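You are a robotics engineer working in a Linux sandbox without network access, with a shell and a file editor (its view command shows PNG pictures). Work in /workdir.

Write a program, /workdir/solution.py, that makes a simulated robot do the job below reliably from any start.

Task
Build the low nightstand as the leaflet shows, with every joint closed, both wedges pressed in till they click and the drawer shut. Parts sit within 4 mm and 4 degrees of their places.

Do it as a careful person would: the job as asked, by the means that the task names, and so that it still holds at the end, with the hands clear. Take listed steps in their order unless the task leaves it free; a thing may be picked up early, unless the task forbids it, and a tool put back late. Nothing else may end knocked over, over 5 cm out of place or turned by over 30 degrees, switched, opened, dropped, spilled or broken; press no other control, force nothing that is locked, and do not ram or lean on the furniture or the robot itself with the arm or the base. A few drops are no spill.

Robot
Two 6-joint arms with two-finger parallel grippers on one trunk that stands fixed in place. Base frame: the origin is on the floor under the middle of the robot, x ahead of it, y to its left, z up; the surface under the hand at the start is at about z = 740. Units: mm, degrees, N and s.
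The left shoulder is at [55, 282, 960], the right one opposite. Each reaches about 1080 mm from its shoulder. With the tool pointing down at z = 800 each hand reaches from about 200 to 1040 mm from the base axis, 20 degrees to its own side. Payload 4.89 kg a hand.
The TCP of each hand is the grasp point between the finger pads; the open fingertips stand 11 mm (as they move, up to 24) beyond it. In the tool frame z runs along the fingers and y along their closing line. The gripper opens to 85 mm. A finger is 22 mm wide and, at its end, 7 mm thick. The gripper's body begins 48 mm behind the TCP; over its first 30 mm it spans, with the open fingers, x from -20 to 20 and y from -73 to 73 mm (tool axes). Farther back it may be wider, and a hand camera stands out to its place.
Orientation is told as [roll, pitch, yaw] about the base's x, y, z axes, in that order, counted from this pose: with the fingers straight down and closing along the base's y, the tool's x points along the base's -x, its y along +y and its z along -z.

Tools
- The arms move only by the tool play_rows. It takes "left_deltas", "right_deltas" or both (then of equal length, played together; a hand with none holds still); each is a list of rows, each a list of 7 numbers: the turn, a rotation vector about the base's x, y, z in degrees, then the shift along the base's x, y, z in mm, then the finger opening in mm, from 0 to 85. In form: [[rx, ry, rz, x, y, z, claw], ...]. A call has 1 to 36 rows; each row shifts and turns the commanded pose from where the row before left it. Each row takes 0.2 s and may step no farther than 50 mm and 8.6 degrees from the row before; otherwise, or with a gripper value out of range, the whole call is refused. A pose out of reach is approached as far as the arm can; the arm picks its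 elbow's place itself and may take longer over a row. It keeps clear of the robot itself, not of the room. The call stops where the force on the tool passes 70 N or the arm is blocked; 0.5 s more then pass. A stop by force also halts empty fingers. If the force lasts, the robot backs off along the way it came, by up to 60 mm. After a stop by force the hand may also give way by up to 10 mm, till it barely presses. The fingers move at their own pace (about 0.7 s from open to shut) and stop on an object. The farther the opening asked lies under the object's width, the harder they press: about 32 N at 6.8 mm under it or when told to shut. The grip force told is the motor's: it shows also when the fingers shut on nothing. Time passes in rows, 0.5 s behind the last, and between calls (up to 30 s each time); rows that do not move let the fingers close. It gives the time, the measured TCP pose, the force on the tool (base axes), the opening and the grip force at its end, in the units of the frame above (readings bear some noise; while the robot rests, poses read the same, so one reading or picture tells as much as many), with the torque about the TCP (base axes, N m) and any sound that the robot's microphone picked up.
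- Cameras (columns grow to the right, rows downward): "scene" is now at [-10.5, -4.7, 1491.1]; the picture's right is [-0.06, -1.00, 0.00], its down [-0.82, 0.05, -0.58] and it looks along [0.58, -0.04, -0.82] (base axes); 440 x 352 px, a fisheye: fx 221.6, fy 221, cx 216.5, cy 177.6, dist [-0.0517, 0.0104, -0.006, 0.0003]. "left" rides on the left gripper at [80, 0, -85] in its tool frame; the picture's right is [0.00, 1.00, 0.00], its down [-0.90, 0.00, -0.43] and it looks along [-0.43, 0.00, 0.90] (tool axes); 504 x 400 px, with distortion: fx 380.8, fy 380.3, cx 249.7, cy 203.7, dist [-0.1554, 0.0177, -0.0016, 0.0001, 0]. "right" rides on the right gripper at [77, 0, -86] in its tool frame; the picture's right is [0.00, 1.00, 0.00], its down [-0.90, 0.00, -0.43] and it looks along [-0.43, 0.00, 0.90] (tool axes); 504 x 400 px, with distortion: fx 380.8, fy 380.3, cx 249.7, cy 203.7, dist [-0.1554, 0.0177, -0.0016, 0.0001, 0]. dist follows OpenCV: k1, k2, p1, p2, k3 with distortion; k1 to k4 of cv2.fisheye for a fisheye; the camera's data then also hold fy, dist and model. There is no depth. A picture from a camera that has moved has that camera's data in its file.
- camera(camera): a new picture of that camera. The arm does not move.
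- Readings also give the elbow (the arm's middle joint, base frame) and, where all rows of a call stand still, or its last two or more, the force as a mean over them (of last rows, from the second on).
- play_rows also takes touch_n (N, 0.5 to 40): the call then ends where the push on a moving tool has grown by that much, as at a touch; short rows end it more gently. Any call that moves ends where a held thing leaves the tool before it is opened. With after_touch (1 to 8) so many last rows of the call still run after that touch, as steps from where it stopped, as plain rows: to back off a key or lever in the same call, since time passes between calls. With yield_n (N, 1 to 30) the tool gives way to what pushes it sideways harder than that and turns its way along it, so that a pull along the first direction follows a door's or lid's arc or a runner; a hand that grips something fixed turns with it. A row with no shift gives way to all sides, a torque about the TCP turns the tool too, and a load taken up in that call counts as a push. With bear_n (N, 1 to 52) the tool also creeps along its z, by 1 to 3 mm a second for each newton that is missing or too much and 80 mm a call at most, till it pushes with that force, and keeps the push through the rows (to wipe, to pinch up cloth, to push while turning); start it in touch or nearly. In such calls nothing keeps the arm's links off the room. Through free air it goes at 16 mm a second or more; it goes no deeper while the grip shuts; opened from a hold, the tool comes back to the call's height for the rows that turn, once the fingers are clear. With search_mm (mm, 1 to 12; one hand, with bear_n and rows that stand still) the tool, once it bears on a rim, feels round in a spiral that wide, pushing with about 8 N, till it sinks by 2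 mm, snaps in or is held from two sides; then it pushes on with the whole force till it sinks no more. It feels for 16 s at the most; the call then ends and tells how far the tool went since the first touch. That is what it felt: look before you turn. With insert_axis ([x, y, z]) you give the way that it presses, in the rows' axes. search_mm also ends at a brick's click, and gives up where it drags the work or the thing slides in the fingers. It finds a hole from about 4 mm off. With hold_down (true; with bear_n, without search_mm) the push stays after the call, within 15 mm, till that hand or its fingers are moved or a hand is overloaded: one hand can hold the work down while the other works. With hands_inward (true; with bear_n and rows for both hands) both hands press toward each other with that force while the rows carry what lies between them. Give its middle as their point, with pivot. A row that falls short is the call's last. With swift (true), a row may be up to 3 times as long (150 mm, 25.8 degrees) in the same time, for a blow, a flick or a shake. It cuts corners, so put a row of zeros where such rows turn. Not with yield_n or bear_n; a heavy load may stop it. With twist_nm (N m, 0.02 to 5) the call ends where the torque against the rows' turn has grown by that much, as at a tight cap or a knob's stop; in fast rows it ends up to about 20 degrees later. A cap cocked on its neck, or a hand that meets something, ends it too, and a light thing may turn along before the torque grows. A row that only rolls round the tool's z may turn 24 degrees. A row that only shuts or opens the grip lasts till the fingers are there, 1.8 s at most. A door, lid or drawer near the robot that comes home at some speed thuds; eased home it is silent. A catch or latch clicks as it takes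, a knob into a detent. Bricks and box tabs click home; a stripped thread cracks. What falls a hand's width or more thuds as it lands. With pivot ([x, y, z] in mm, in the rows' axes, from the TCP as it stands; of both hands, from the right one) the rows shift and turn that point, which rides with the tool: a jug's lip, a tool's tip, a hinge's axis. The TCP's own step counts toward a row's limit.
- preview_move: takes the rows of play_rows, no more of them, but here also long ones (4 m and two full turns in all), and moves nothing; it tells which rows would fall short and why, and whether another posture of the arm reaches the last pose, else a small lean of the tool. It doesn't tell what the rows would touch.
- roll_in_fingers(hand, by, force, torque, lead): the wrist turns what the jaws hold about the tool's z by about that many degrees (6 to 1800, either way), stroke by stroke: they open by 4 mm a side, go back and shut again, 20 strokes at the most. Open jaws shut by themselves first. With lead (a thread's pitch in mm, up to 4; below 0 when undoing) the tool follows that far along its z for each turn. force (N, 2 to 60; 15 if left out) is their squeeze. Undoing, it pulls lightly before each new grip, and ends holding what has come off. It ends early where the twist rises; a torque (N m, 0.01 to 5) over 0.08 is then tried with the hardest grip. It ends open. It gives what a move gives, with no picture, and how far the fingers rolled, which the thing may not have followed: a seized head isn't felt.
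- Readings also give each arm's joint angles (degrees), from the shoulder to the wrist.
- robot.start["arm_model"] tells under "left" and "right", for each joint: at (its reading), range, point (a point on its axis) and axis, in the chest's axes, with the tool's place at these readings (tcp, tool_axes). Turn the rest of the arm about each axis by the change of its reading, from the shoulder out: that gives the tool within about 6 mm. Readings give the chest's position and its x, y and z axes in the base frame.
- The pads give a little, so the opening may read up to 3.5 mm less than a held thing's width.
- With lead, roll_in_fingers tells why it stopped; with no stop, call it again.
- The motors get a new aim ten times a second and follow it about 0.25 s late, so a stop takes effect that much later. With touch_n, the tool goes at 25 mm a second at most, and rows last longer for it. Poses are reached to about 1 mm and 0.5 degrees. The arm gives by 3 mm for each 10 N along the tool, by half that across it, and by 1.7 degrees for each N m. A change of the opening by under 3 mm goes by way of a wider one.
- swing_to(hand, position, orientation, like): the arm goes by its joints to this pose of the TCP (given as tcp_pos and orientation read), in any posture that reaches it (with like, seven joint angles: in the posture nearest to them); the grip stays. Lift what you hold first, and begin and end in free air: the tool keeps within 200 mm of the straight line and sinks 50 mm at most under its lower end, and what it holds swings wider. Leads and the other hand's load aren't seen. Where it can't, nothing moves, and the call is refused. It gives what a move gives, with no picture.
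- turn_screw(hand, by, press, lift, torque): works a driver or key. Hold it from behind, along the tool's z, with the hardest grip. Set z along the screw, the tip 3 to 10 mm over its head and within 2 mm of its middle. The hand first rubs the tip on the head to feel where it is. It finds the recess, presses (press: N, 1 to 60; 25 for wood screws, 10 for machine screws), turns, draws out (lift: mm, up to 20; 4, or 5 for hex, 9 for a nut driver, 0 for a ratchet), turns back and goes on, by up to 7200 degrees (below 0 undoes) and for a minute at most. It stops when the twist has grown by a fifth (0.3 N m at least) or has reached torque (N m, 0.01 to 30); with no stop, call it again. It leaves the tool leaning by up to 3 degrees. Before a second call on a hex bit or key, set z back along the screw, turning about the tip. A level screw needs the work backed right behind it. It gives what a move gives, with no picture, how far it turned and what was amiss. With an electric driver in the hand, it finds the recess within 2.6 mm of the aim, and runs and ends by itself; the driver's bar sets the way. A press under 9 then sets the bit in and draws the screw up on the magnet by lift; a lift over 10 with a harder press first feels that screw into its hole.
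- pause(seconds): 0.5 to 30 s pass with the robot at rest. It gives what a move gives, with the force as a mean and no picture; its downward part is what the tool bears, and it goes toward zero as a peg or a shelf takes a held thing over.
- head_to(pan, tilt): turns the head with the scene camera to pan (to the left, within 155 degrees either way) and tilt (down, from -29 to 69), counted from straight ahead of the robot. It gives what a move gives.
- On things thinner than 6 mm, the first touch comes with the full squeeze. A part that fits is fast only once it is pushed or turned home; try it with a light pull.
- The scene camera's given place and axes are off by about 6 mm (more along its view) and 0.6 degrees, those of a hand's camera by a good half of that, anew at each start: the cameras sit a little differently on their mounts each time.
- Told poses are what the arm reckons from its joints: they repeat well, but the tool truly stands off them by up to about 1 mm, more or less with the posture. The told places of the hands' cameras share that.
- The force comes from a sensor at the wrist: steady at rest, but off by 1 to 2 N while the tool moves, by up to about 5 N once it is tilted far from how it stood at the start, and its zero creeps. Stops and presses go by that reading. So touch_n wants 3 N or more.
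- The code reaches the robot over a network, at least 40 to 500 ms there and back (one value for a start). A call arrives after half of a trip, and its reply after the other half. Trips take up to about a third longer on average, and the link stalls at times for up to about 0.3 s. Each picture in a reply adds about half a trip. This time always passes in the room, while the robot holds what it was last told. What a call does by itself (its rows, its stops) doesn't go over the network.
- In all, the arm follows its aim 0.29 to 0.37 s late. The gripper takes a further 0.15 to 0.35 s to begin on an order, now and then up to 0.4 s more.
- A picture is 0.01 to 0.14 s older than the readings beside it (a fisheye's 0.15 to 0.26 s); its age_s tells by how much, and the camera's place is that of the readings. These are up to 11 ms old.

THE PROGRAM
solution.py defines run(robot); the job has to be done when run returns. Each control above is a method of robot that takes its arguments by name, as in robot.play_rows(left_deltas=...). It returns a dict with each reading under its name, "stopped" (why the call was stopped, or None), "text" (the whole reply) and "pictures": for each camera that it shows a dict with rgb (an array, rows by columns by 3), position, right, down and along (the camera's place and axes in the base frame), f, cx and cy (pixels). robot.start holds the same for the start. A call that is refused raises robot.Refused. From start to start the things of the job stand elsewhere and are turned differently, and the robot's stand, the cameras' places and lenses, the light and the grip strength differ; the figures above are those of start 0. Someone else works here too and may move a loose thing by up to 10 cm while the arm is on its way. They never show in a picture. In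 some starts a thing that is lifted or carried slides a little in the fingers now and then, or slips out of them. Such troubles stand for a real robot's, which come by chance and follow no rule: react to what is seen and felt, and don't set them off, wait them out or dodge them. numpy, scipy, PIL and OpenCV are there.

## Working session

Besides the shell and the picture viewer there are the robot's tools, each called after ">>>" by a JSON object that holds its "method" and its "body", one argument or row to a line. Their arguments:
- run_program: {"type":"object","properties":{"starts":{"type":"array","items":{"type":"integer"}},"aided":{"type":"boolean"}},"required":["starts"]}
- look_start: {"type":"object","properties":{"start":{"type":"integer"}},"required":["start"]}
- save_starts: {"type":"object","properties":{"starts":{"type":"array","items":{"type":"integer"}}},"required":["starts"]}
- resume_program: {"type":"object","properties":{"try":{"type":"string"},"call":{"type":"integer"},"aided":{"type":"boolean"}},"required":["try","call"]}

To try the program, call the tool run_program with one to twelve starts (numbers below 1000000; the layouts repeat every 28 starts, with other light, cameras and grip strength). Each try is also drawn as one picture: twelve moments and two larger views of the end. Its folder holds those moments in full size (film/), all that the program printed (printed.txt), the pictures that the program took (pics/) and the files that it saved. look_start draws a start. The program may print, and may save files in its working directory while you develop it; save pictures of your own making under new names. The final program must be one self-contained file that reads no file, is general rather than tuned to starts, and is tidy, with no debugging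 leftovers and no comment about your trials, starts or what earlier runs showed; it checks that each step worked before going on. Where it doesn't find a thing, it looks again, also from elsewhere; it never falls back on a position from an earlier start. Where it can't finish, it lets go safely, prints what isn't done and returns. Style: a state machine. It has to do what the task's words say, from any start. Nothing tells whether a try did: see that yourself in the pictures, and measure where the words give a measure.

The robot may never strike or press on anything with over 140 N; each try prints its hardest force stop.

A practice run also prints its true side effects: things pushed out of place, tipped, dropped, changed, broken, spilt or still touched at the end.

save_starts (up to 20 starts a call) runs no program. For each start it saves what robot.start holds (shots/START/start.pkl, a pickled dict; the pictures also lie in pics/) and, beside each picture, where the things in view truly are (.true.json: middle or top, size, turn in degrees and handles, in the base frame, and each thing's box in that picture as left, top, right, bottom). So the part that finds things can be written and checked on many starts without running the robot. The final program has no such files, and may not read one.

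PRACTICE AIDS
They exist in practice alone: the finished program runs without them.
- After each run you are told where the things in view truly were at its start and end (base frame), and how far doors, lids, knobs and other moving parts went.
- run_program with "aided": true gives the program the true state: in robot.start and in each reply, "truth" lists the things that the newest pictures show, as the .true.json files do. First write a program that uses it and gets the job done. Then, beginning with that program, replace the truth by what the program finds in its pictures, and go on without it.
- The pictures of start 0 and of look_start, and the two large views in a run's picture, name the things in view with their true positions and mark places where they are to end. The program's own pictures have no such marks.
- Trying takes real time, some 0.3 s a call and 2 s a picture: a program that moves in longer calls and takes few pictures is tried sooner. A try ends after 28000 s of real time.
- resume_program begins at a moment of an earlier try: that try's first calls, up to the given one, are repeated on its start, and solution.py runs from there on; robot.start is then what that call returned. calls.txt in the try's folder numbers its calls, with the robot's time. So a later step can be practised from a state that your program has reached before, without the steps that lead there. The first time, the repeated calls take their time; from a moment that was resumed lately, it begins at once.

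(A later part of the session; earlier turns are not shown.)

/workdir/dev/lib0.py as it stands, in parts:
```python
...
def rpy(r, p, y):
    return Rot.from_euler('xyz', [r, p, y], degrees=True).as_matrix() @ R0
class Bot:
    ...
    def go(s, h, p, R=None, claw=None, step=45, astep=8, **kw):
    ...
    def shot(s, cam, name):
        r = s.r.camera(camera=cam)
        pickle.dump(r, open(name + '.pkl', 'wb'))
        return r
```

View /tmp/a.png

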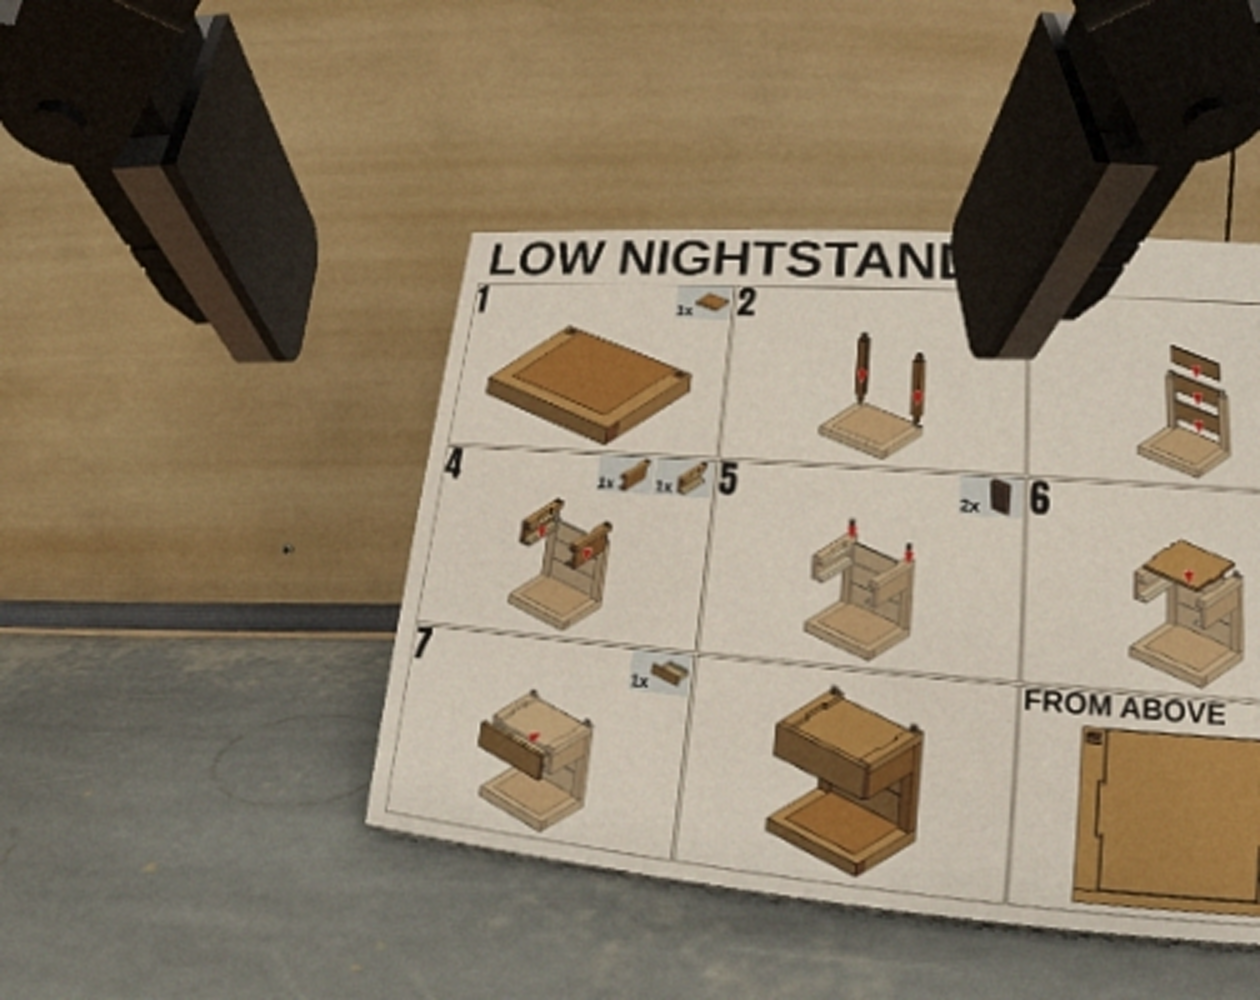

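View /tmp/b.png

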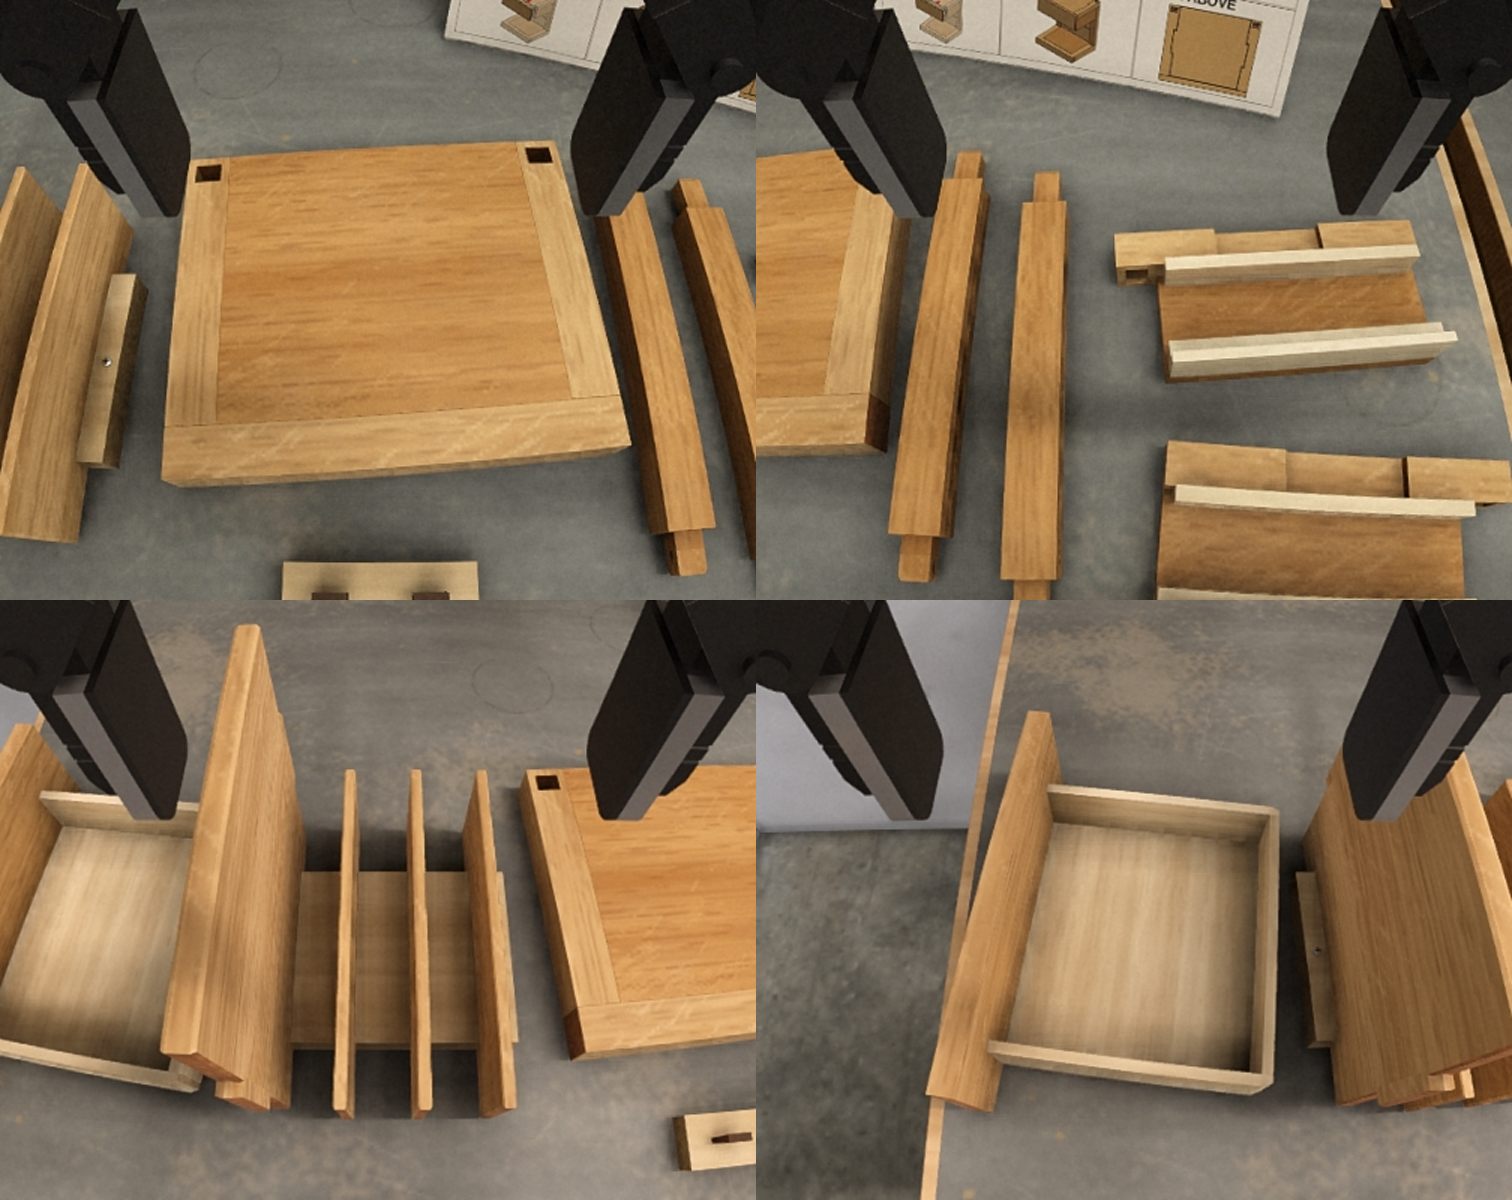

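```bash
cd /workdir; cat >> dev/lib0.py <<'EOF'
def look_pose(cam_pos, target, yaw_extra=0, h='right'):
    """tool pose so that the hand camera at cam_pos looks at target, picture's right level"""
    a = np.array(target, float) - cam_pos; a /= np.linalg.norm(a)
    yaw = np.degrees(np.arctan2(a[1], a[0])); el = np.degrees(np.arcsin(-a[2]))
    R = rpy(0, -(64.5 - el), yaw)
    return np.array(cam_pos) - R @ np.array([78, 0, -85.]), R
def look_at(b, h, target, dist, el, yaw, name):
    R = rpy(0, -(64.5 - el), yaw)
    a = R @ np.array([-.431, 0, .902])
    p = np.array(target) - a * dist - R @ np.array([78, 0, -85.])
    b.go(h, p, R)
    b.shot(h, name)
EOF
cat > dev/x1.py <<'EOF'
def run(robot):
    b = Bot(robot)
    b.go('right', [850, -330, 1050], rpy(0, -40, 0))
    look_at(b, 'right', [1230, -370, 880], 330, 25, -15, 'l0')
    for i, (y, z) in enumerate([(-280, 910), (-400, 910), (-400, 830), (-280, 830)]):
        look_at(b, 'right', [1240 + (y + 340) * .25, y, z], 200, 25, -15, 'l%d' % (i + 1))
    b.go('right', [900, -330, 1000], rpy(0, 0, 0))
    # posts ends
    look_at(b, 'right', [1060, -345, 760], 190, 64, 0, 'p0')
    look_at(b, 'right', [760, -345, 760], 190, 64, 0, 'p1')
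    look_at(b, 'right', [760, -345, 760], 190, 35, 0, 'p2')
    look_at(b, 'right', [780, -345, 760], 190, 40, 80, 'p3')
    look_at(b, 'right', [1030, -345, 760], 190, 40, 80, 'p4')
    b.go('right', [850, -330, 950], rpy(0, 0, 0))
    look_at(b, 'right', [1030, -345, 760], 190, 40, -70, 'p5')
    look_at(b, 'right', [780, -345, 760], 190, 40, -70, 'p6')
    b.go('right', [850, -450, 950], rpy(0, 0, 0))
    look_at(b, 'right', [951, -552, 770], 280, 80, 0, 'a0')
    look_at(b, 'right', [951, -552, 770], 240, 45, -70, 'a1')
    look_at(b, 'right', [781, -579, 770], 280, 80, 0, 'a2')
    look_at(b, 'right', [781, -579, 770], 240, 45, -70, 'a3')
    look_at(b, 'right', [781, -579, 770], 240, 35, 0, 'a4')
    look_at(b, 'right', [781, -579, 770], 240, 45, 80, 'a5')
    look_at(b, 'right', [951, -552, 770], 240, 45, 80, 'a6')
    b.go('right', [750, -300, 950], rpy(0, 0, 0))
    look_at(b, 'right', [753, -110, 770], 170, 40, 0, 'w0')
    look_at(b, 'right', [753, -110, 770], 170, 40, 70, 'w1')
    b.go('right', [750, -300, 950], rpy(0, 0, 0))
EOF
cat dev/lib0.py dev/x1.py > solution.py
```

```text
(no output)
```

>>> {"method": "run_program", "body": {
  "starts": [0],
  "aided": true
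}}

```text
start 0: the program ran to its end; ended at 63 s after 48 calls; force stops 0; side effects: none; picture: runs/004_start0/film.png
truly, at the start (base frame, mm): nightstand base middle [954.0, -114.0, 759.0], turned -86.0 degrees; grooved post middle [923.0, -309.0, 755.0], turned -90.0 degrees; left side arm middle [781.0, -579.0, 765.0], turned 148.0 degrees; grooved post middle [899.0, -381.0, 755.0], turned -89.0 degrees; right side arm middle [951.0, -552.0, 765.0], turned 29.0 degrees; back board middle [900.0, 97.0, 791.0], turned 0.0 degrees; back board middle [900.0, 147.0, 791.0], turned 0.0 degrees; back board middle [900.0, 197.0, 791.0], turned 0.0 degrees; lugged top panel middle [900.0, 247.0, 861.0], turned 0.0 degrees; oak-fronted drawer box middle [919.0, 404.0, 790.0], turned 173.0 degrees; walnut wedge middle [753.0, -80.0, 765.0], turned -90.0 degrees; walnut wedge middle [753.0, -140.0, 765.0], turned -90.0 degrees
truly, at the end (base frame, mm): nightstand base middle [954.0, -114.0, 759.0], turned -86.0 degrees; grooved post middle [923.0, -309.0, 755.0], turned -90.0 degrees; left side arm middle [781.0, -579.0, 765.0], turned 148.0 degrees; grooved post middle [899.0, -381.0, 755.0], turned -89.0 degrees; right side arm middle [951.0, -552.0, 765.0], turned 29.0 degrees; back board middle [900.0, 97.0, 791.0], turned 0.0 degrees; back board middle [900.0, 147.0, 791.0], turned 0.0 degrees; back board middle [900.0, 197.0, 791.0], turned 0.0 degrees; lugged top panel middle [900.0, 247.0, 861.0], turned 0.0 degrees; oak-fronted drawer box middle [919.0, 404.0, 790.0], turned 173.0 degrees; walnut wedge middle [753.0, -80.0, 765.0], turned -90.0 degrees; walnut wedge middle [753.0, -140.0, 765.0], turned -90.0 degrees
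1, -0.6, -0.1] [-3.2, 71.2, 0.0, 5.5, 77.4, 90.1, -3.1] t 12.2
right goal [ 755.4 -345.   846.3] at [ 755.2 -345.   846.4] [0.5, -0.7, -0.1] [-5.0, 36.8, 0.0, 86.2, 123.6, 89.5, -4.9] t 14.5
right goal [ 714.1 -345.   833.3] at [ 714.4 -344.8  833.3] [-0.1, -29.4, -0.1] [-6.3, 31.4, 0.0, 115.2, 175.9, 87.1, -5.4] t 16.2
right goal [ 773.2 -383.8  837. ] at [ 772.  -383.1  836.6] [-0.2, -24.2, 80.2] [-16.1, 38.8, 0.0, 87.1, 123.3, 65.9, -96.8] t 19.4
right goal [1023.2 -383.8  837. ] at [ 996.3 -383.3  837.3] [-0.3, -24.6, 80.0] [-12.3, 80.3, 0.0, 5.8, 85.4, 65.4, -92.4] t 21.8
right goal [ 850 -330  950] at [ 850.  -330.2  948.9] [0.1, 0.0, 0.2] [-3.3, 44.6, 0.0, 56.0, 100.5, 89.9, -3.5] t 25.0
right goal [1016.5 -308.   837. ] at [ 997.5 -311.1  849.8] [-1.3, -21.9, -61.9] [3.6, 82.0, 0.0, 2.0, 92.2, 110.5, 64.3] t 27.9
right goal [ 766.5 -308.   837. ] at [ 766.3 -309.   837.7] [0.4, -24.5, -69.9] [6.0, 40.6, 0.0, 86.6, 133.9, 113.6, 74.4] t 30.3
right goal [ 850 -450  950] at [ 849.7 -449.8  948.2] [-0.4, 0.0, 0.0] [-11.8, 43.8, 0.0, 57.4, 101.3, 90.4, -11.8] t 33.4
right goal [ 954.7 -552.   942.9] at [ 909.4 -509.1  945.1] [-0.2, 8.6, 0.0] [-14.3, 71.0, 0.0, 4.2, 66.9, 92.4, -14.2] t 35.2
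right goal [ 927.8 -488.2  885.4] at [ 927.4 -487.5  884.9] [0.2, -19.3, -70.0] [-8.7, 55.8, 0.0, 49.3, 114.8, 106.8, 59.9] t 38.2
right goal [ 784.7 -579.   942.9] at [ 784.4 -579.9  943.2] [-0.2, 15.2, 0.1] [-21.0, 46.2, 0.0, 51.5, 83.6, 95.6, -20.5] t 41.2
right goal [ 757.8 -515.2  885.4] at [ 756.8 -514.7  885.1] [0.2, -19.5, -70.1] [-13.2, 33.3, 0.0, 91.0, 135.4, 106.2, 55.3] t 44.3
right goal [ 694.1 -579.   871.9] at [ 694.5 -578.7  872.1] [-0.3, -29.7, 0.2] [-31.4, 25.7, 0.0, 115.2, 167.0, 75.2, -28.2] t 47.1
right goal [ 769.2 -645.8  885.4] at [ 769.2 -645.5  884.7] [0.1, -19.5, 80.1] [-33.8, 42.2, 0.0, 69.9, 103.9, 72.3, -115.2] t 50.3
right goal [ 939.2 -618.8  885.4] at [ 938.7 -618.7  885.1] [0.1, -19.3, 80.0] [-26.3, 75.3, 0.0, 6.6, 76.2, 71.5, -107.3] t 52.4
right goal [ 750 -300  950] at [ 749.8 -300.3  950.1] [-0.1, -0.1, 0.0] [-1.1, 30.9, 0.0, 79.0, 110.0, 90.1, -1.1] t 55.6
right goal [ 729.  -110.   834.1] at [ 729.  -109.3  834.7] [-0.1, -24.5, -0.2] [16.8, 38.6, 0.0, 96.4, 158.5, 97.1, 15.5] t 57.4
right goal [ 744.8 -132.6  834.1] at [ 745.3 -133.3  833.3] [0.0, -24.4, 69.9] [5.1, 39.3, 0.0, 91.2, 141.4, 68.1, -62.6] t 60.2
right goal [ 750 -300  950] at [ 749.8 -299.5  950.6] [0.3, 0.1, 0.1] [-1.2, 30.9, 0.0, 78.7, 109.5, 89.7, -1.3] t 63.2
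```

```bash
cd /workdir; cat > dev/pk.py <<'EOF'
import sys, cv2, pickle, numpy as np
out, sc, d = sys.argv[1], float(sys.argv[2]), sys.argv[3]
ims = []
for f in sys.argv[4:]:
    r = pickle.load(open(f'{d}/{f}.pkl', 'rb'))
    k, p = list(r['pictures'].items())[0]
    im = p['rgb'][:, :, ::-1]
    if k != 'scene': im = im[::-1, ::-1]
    im = cv2.resize(np.ascontiguousarray(im), (int(504*sc), int(400*sc)), interpolation=cv2.INTER_CUBIC)
    cv2.putText(im, f, (5, 20), 0, .7, (0, 255, 255), 2)
    ims.append(im)
n = 2 if len(ims) > 1 else 1
if len(ims) > 4: n = 3
while len(ims) % n: ims.append(np.zeros_like(ims[0]))
cv2.imwrite(out, np.vstack([np.hstack(ims[i:i+n]) for i in range(0, len(ims), n)]))
EOF
python3 dev/pk.py /tmp/a.png 1.6 runs/004_start0 l1 l2 l3 l4; python3 dev/pk.py /tmp/b.png 1.1 runs/004_start0 p0 p1 p2 p3 p4 p5 ;python3 dev/pk.py /tmp/c.png 1.1 runs/004_start0 a0 a1 a2 a3 a4 a5; python3 dev/pk.py /tmp/d.png 1.5 runs/004_start0 a6 p6 w0 w1
```

```text
(no output)
```

View /tmp/a.png

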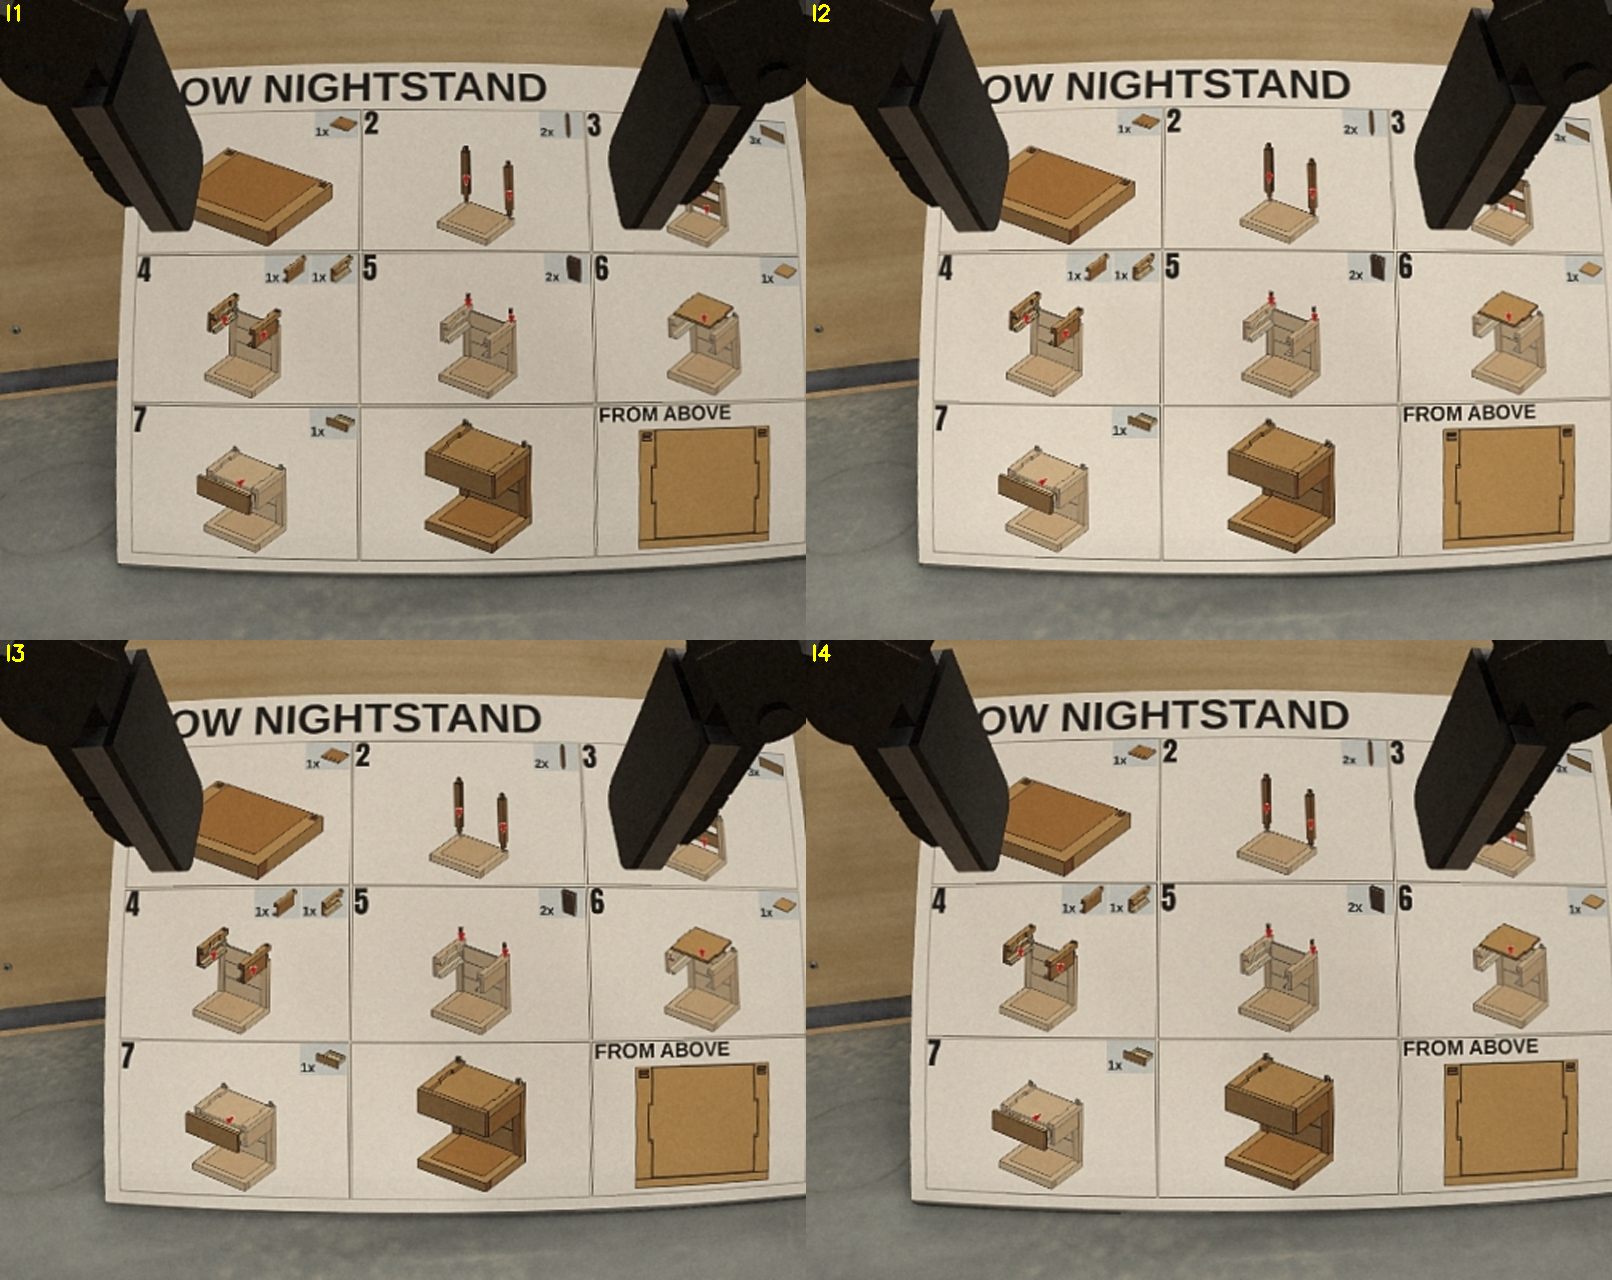

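View /tmp/b.png

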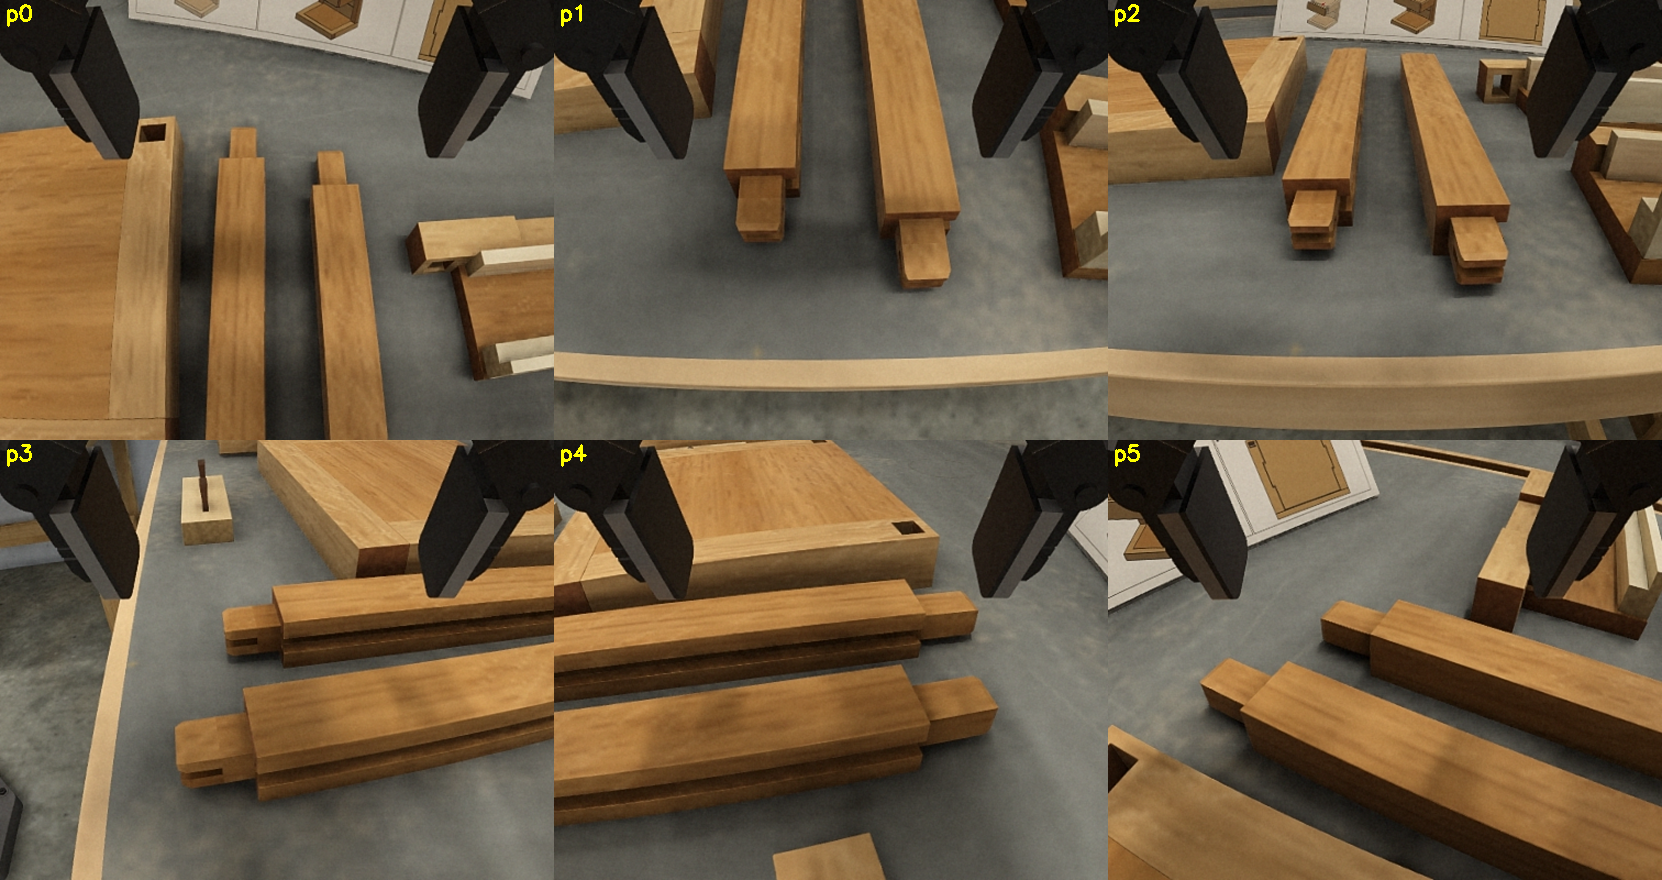

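View /tmp/c.png

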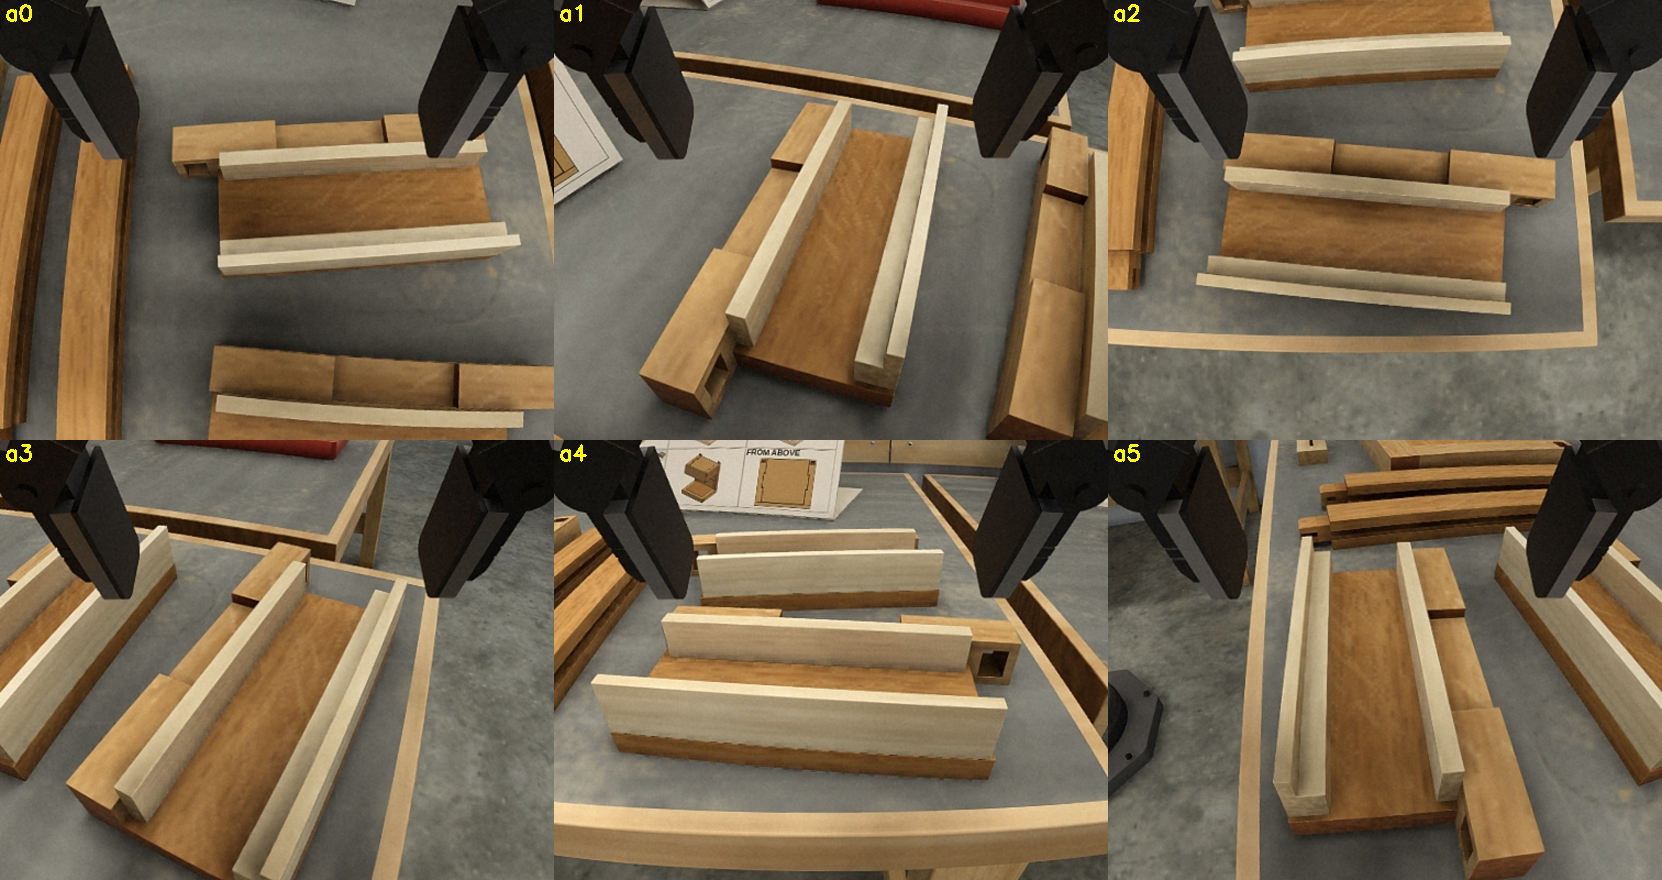

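View /tmp/d.png

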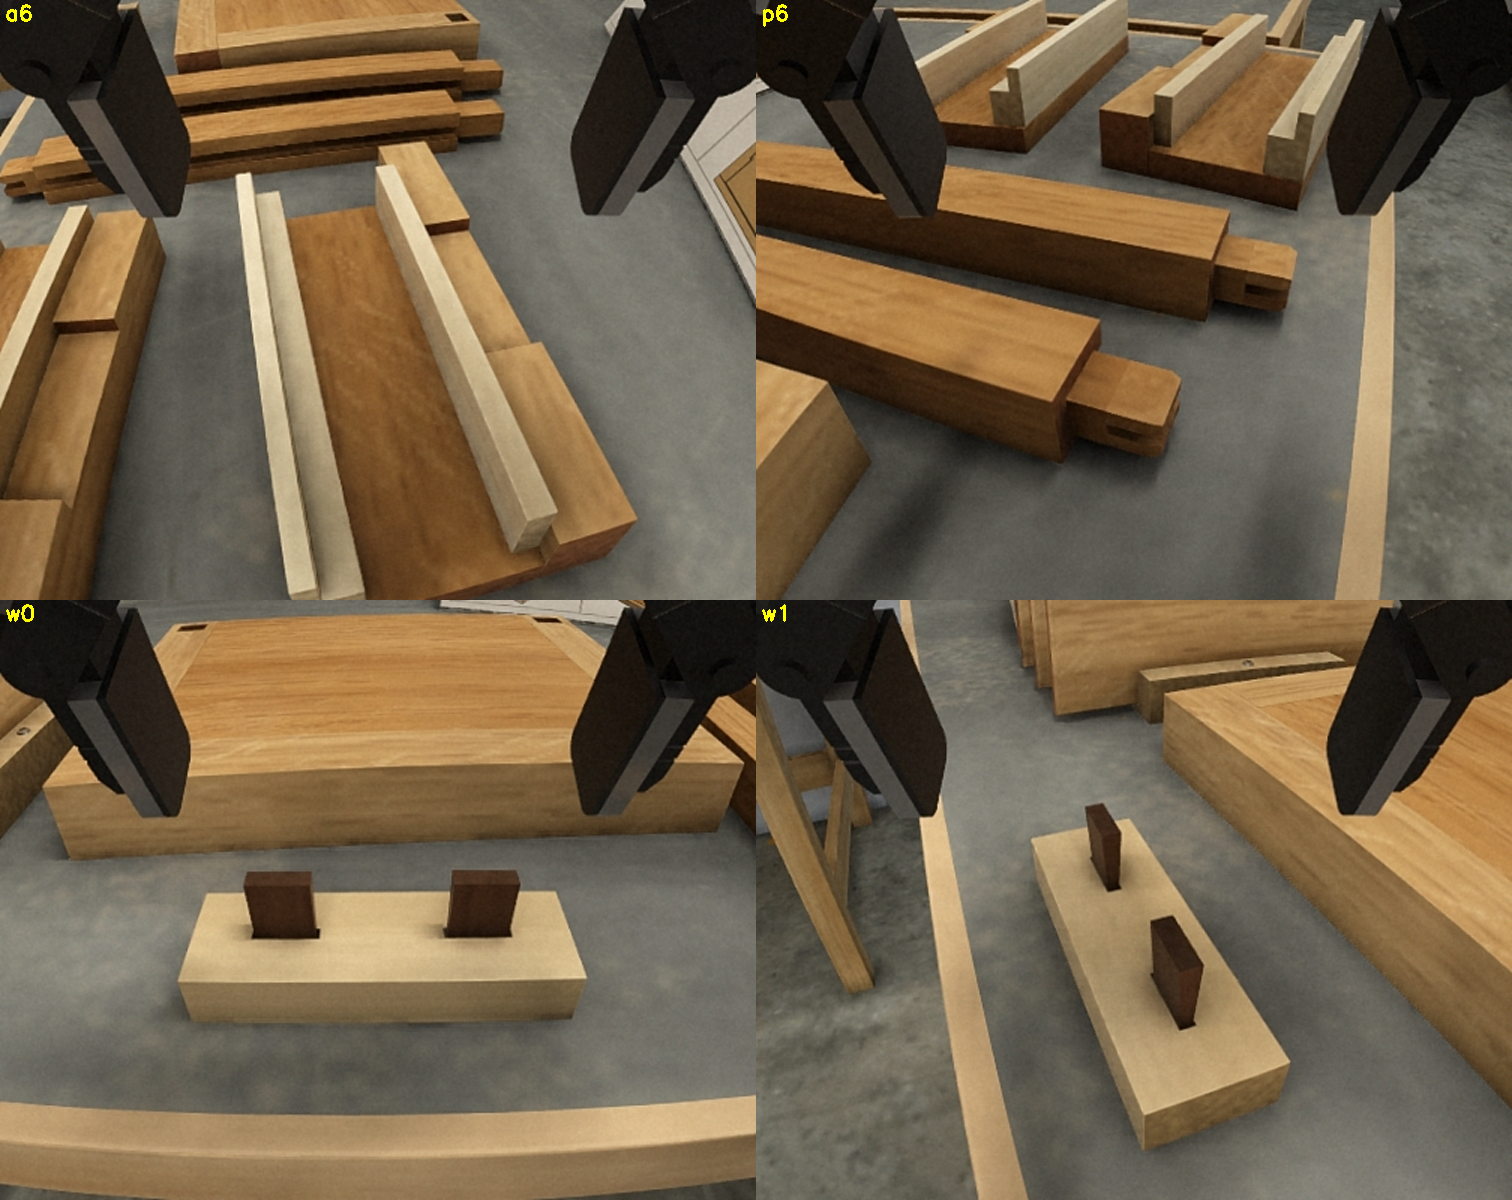

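```bash
cd /workdir; python3 -c "
import pickle,cv2,numpy as np
ims=[]
for s in range(20):
    st=pickle.load(open(f'shots/{s}/start.pkl','rb'))
    p=st['pictures']['right']
    ims.append(cv2.resize(np.ascontiguousarray(p['rgb'][::-1,::-1,::-1]),(315,250),interpolation=cv2.INTER_AREA))
    print(s,p['f'],p['fy'],p['cx'],p['cy'],p['dist'],p['rgb'].shape, np.round(p['position']-st['right_tcp_pos'],1), p['along'], np.round(st['pictures']['left']['position']-st['left_tcp_pos'],1), st['pictures']['scene']['f'])
cv2.imwrite('/tmp/a.png',np.vstack([np.hstack(ims[i:i+5]) for i in range(0,20,5)]))
ims=[]
for s in range(12):
    st=pickle.load(open(f'shots/{s}/start.pkl','rb'))
    p=st['pictures']['scene']
    ims.append(cv2.resize(np.ascontiguousarray(p['rgb'][:,:,::-1]),(440,352),interpolation=cv2.INTER_AREA))
cv2.imwrite('/tmp/b.png',np.vstack([np.hstack(ims[i:i+4]) for i in range(0,12,4)]))
"
```

```text
0 380.8 380.3 249.7 203.7 [-1.554e-01  1.770e-02 -1.600e-03  1.000e-04  0.000e+00] (400, 504, 3) [-78.4  -0.2  86.6] [ 4.317e-01 -7.000e-04 -9.020e-01] [-79.3  -1.1  84.5] 221.6
1 380.8 380.3 249.7 203.7 [-1.554e-01  1.770e-02 -1.600e-03  1.000e-04  0.000e+00] (400, 504, 3) [-76.6  -1.2  86.7] [ 0.4295 -0.0012 -0.9031] [-75.8   0.5  86.2] 221.6
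2 380.8 380.3 249.7 203.7 [-1.554e-01  1.770e-02 -1.600e-03  1.000e-04  0.000e+00] (400, 504, 3) [-76.2  -0.7  86.8] [ 0.4279 -0.0012 -0.9038] [-76.    0.4  86.1] 221.6
3 380.8 380.3 249.7 203.7 [-1.554e-01  1.770e-02 -1.600e-03  1.000e-04  0.000e+00] (400, 504, 3) [-77.9  -0.2  86.9] [ 4.309e-01 -2.000e-04 -9.024e-01] [-76.6  -1.4  85.8] 221.6
4 380.8 380.3 249.7 203.7 [-1.554e-01  1.770e-02 -1.600e-03  1.000e-04  0.000e+00] (400, 504, 3) [-76.9  -1.   86.9] [ 4.308e-01 -5.000e-04 -9.025e-01] [-75.4   0.4  86.2] 221.6
5 380.8 380.3 249.7 203.7 [-1.554e-01  1.770e-02 -1.600e-03  1.000e-04  0.000e+00] (400, 504, 3) [-77.1   1.1  86.5] [ 4.324e-01  6.000e-04 -9.017e-01] [-78.1  -0.7  86.3] 221.6
6 380.8 380.3 249.7 203.7 [-1.554e-01  1.770e-02 -1.600e-03  1.000e-04  0.000e+00] (400, 504, 3) [-77.2   0.9  86.7] [ 0.4295  0.0011 -0.903 ] [-77.8  -0.5  85.8] 221.6
7 380.8 380.3 249.7 203.7 [-1.554e-01  1.770e-02 -1.600e-03  1.000e-04  0.000e+00] (400, 504, 3) [-76.2  -0.4  86.5] [ 4.317e-01  1.000e-04 -9.020e-01] [-76.    0.9  86.4] 221.6
8 380.8 380.3 249.7 203.7 [-1.554e-01  1.770e-02 -1.600e-03  1.000e-04  0.000e+00] (400, 504, 3) [-75.9   0.3  86.6] [ 0.4318 -0.001  -0.902 ] [-77.3   0.9  86.2] 221.6
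9 380.8 380.3 249.7 203.7 [-1.554e-01  1.770e-02 -1.600e-03  1.000e-04  0.000e+00] (400, 504, 3) [-78.3   0.4  86.5] [ 4.300e-01 -2.000e-04 -9.028e-01] [-76.6  -1.3  85.9] 221.6
10 380.8 380.3 249.7 203.7 [-1.554e-01  1.770e-02 -1.600e-03  1.000e-04  0.000e+00] (400, 504, 3) [-76.1   0.7  86.6] [ 0.4303 -0.0011 -0.9027] [-77.8   0.5  86.2] 221.6
11 380.8 380.3 249.7 203.7 [-1.554e-01  1.770e-02 -1.600e-03  1.000e-04  0.000e+00] (400, 504, 3) [-77.1   1.2  86.8] [ 4.319e-01 -2.000e-04 -9.019e-01] [-78.1  -1.1  86.1] 221.6
12 380.8 380.3 249.7 203.7 [-1.554e-01  1.770e-02 -1.600e-03  1.000e-04  0.000e+00] (400, 504, 3) [-77.8   1.1  86.8] [ 0.4322  0.0012 -0.9018] [-77.9  -0.8  85.9] 221.6
13 380.8 380.3 249.7 203.7 [-1.554e-01  1.770e-02 -1.600e-03  1.000e-04  0.000e+00] (400, 504, 3) [-76.3   1.1  87.1] [ 4.311e-01 -6.000e-04 -9.023e-01] [-78.1   0.6  86. ] 221.6
14 380.8 380.3 249.7 203.7 [-1.554e-01  1.770e-02 -1.600e-03  1.000e-04  0.000e+00] (400, 504, 3) [-77.3  -0.7  86.7] [ 4.300e-01 -8.000e-04 -9.028e-01] [-75.9  -0.7  86.3] 221.6
15 380.8 380.3 249.7 203.7 [-1.554e-01  1.770e-02 -1.600e-03  1.000e-04  0.000e+00] (400, 504, 3) [-76.2  -0.8  86.5] [ 0.4302 -0.0012 -0.9027] [-76.2   1.   86.1] 221.6
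16 380.8 380.3 249.7 203.7 [-1.554e-01  1.770e-02 -1.600e-03  1.000e-04  0.000e+00] (400, 504, 3) [-76.3   0.8  86.8] [ 0.4294  0.0026 -0.9031] [-78.1   0.3  86.1] 221.6
17 380.8 380.3 249.7 203.7 [-1.554e-01  1.770e-02 -1.600e-03  1.000e-04  0.000e+00] (400, 504, 3) [-77.5  -0.8  86.9] [ 4.304e-01  5.000e-04 -9.026e-01] [-77.5  -0.4  85.2] 221.6
18 380.8 380.3 249.7 203.7 [-1.554e-01  1.770e-02 -1.600e-03  1.000e-04  0.000e+00] (400, 504, 3) [-75.7   0.4  86.6] [ 0.4316  0.0017 -0.9021] [-77.5   0.9  86.1] 221.6
19 380.8 380.3 249.7 203.7 [-1.554e-01  1.770e-02 -1.600e-03  1.000e-04  0.000e+00] (400, 504, 3) [-75.9  -0.1  86.6] [ 4.303e-01  6.000e-04 -9.027e-01] [-77.2   1.1  86. ] 221.6
```

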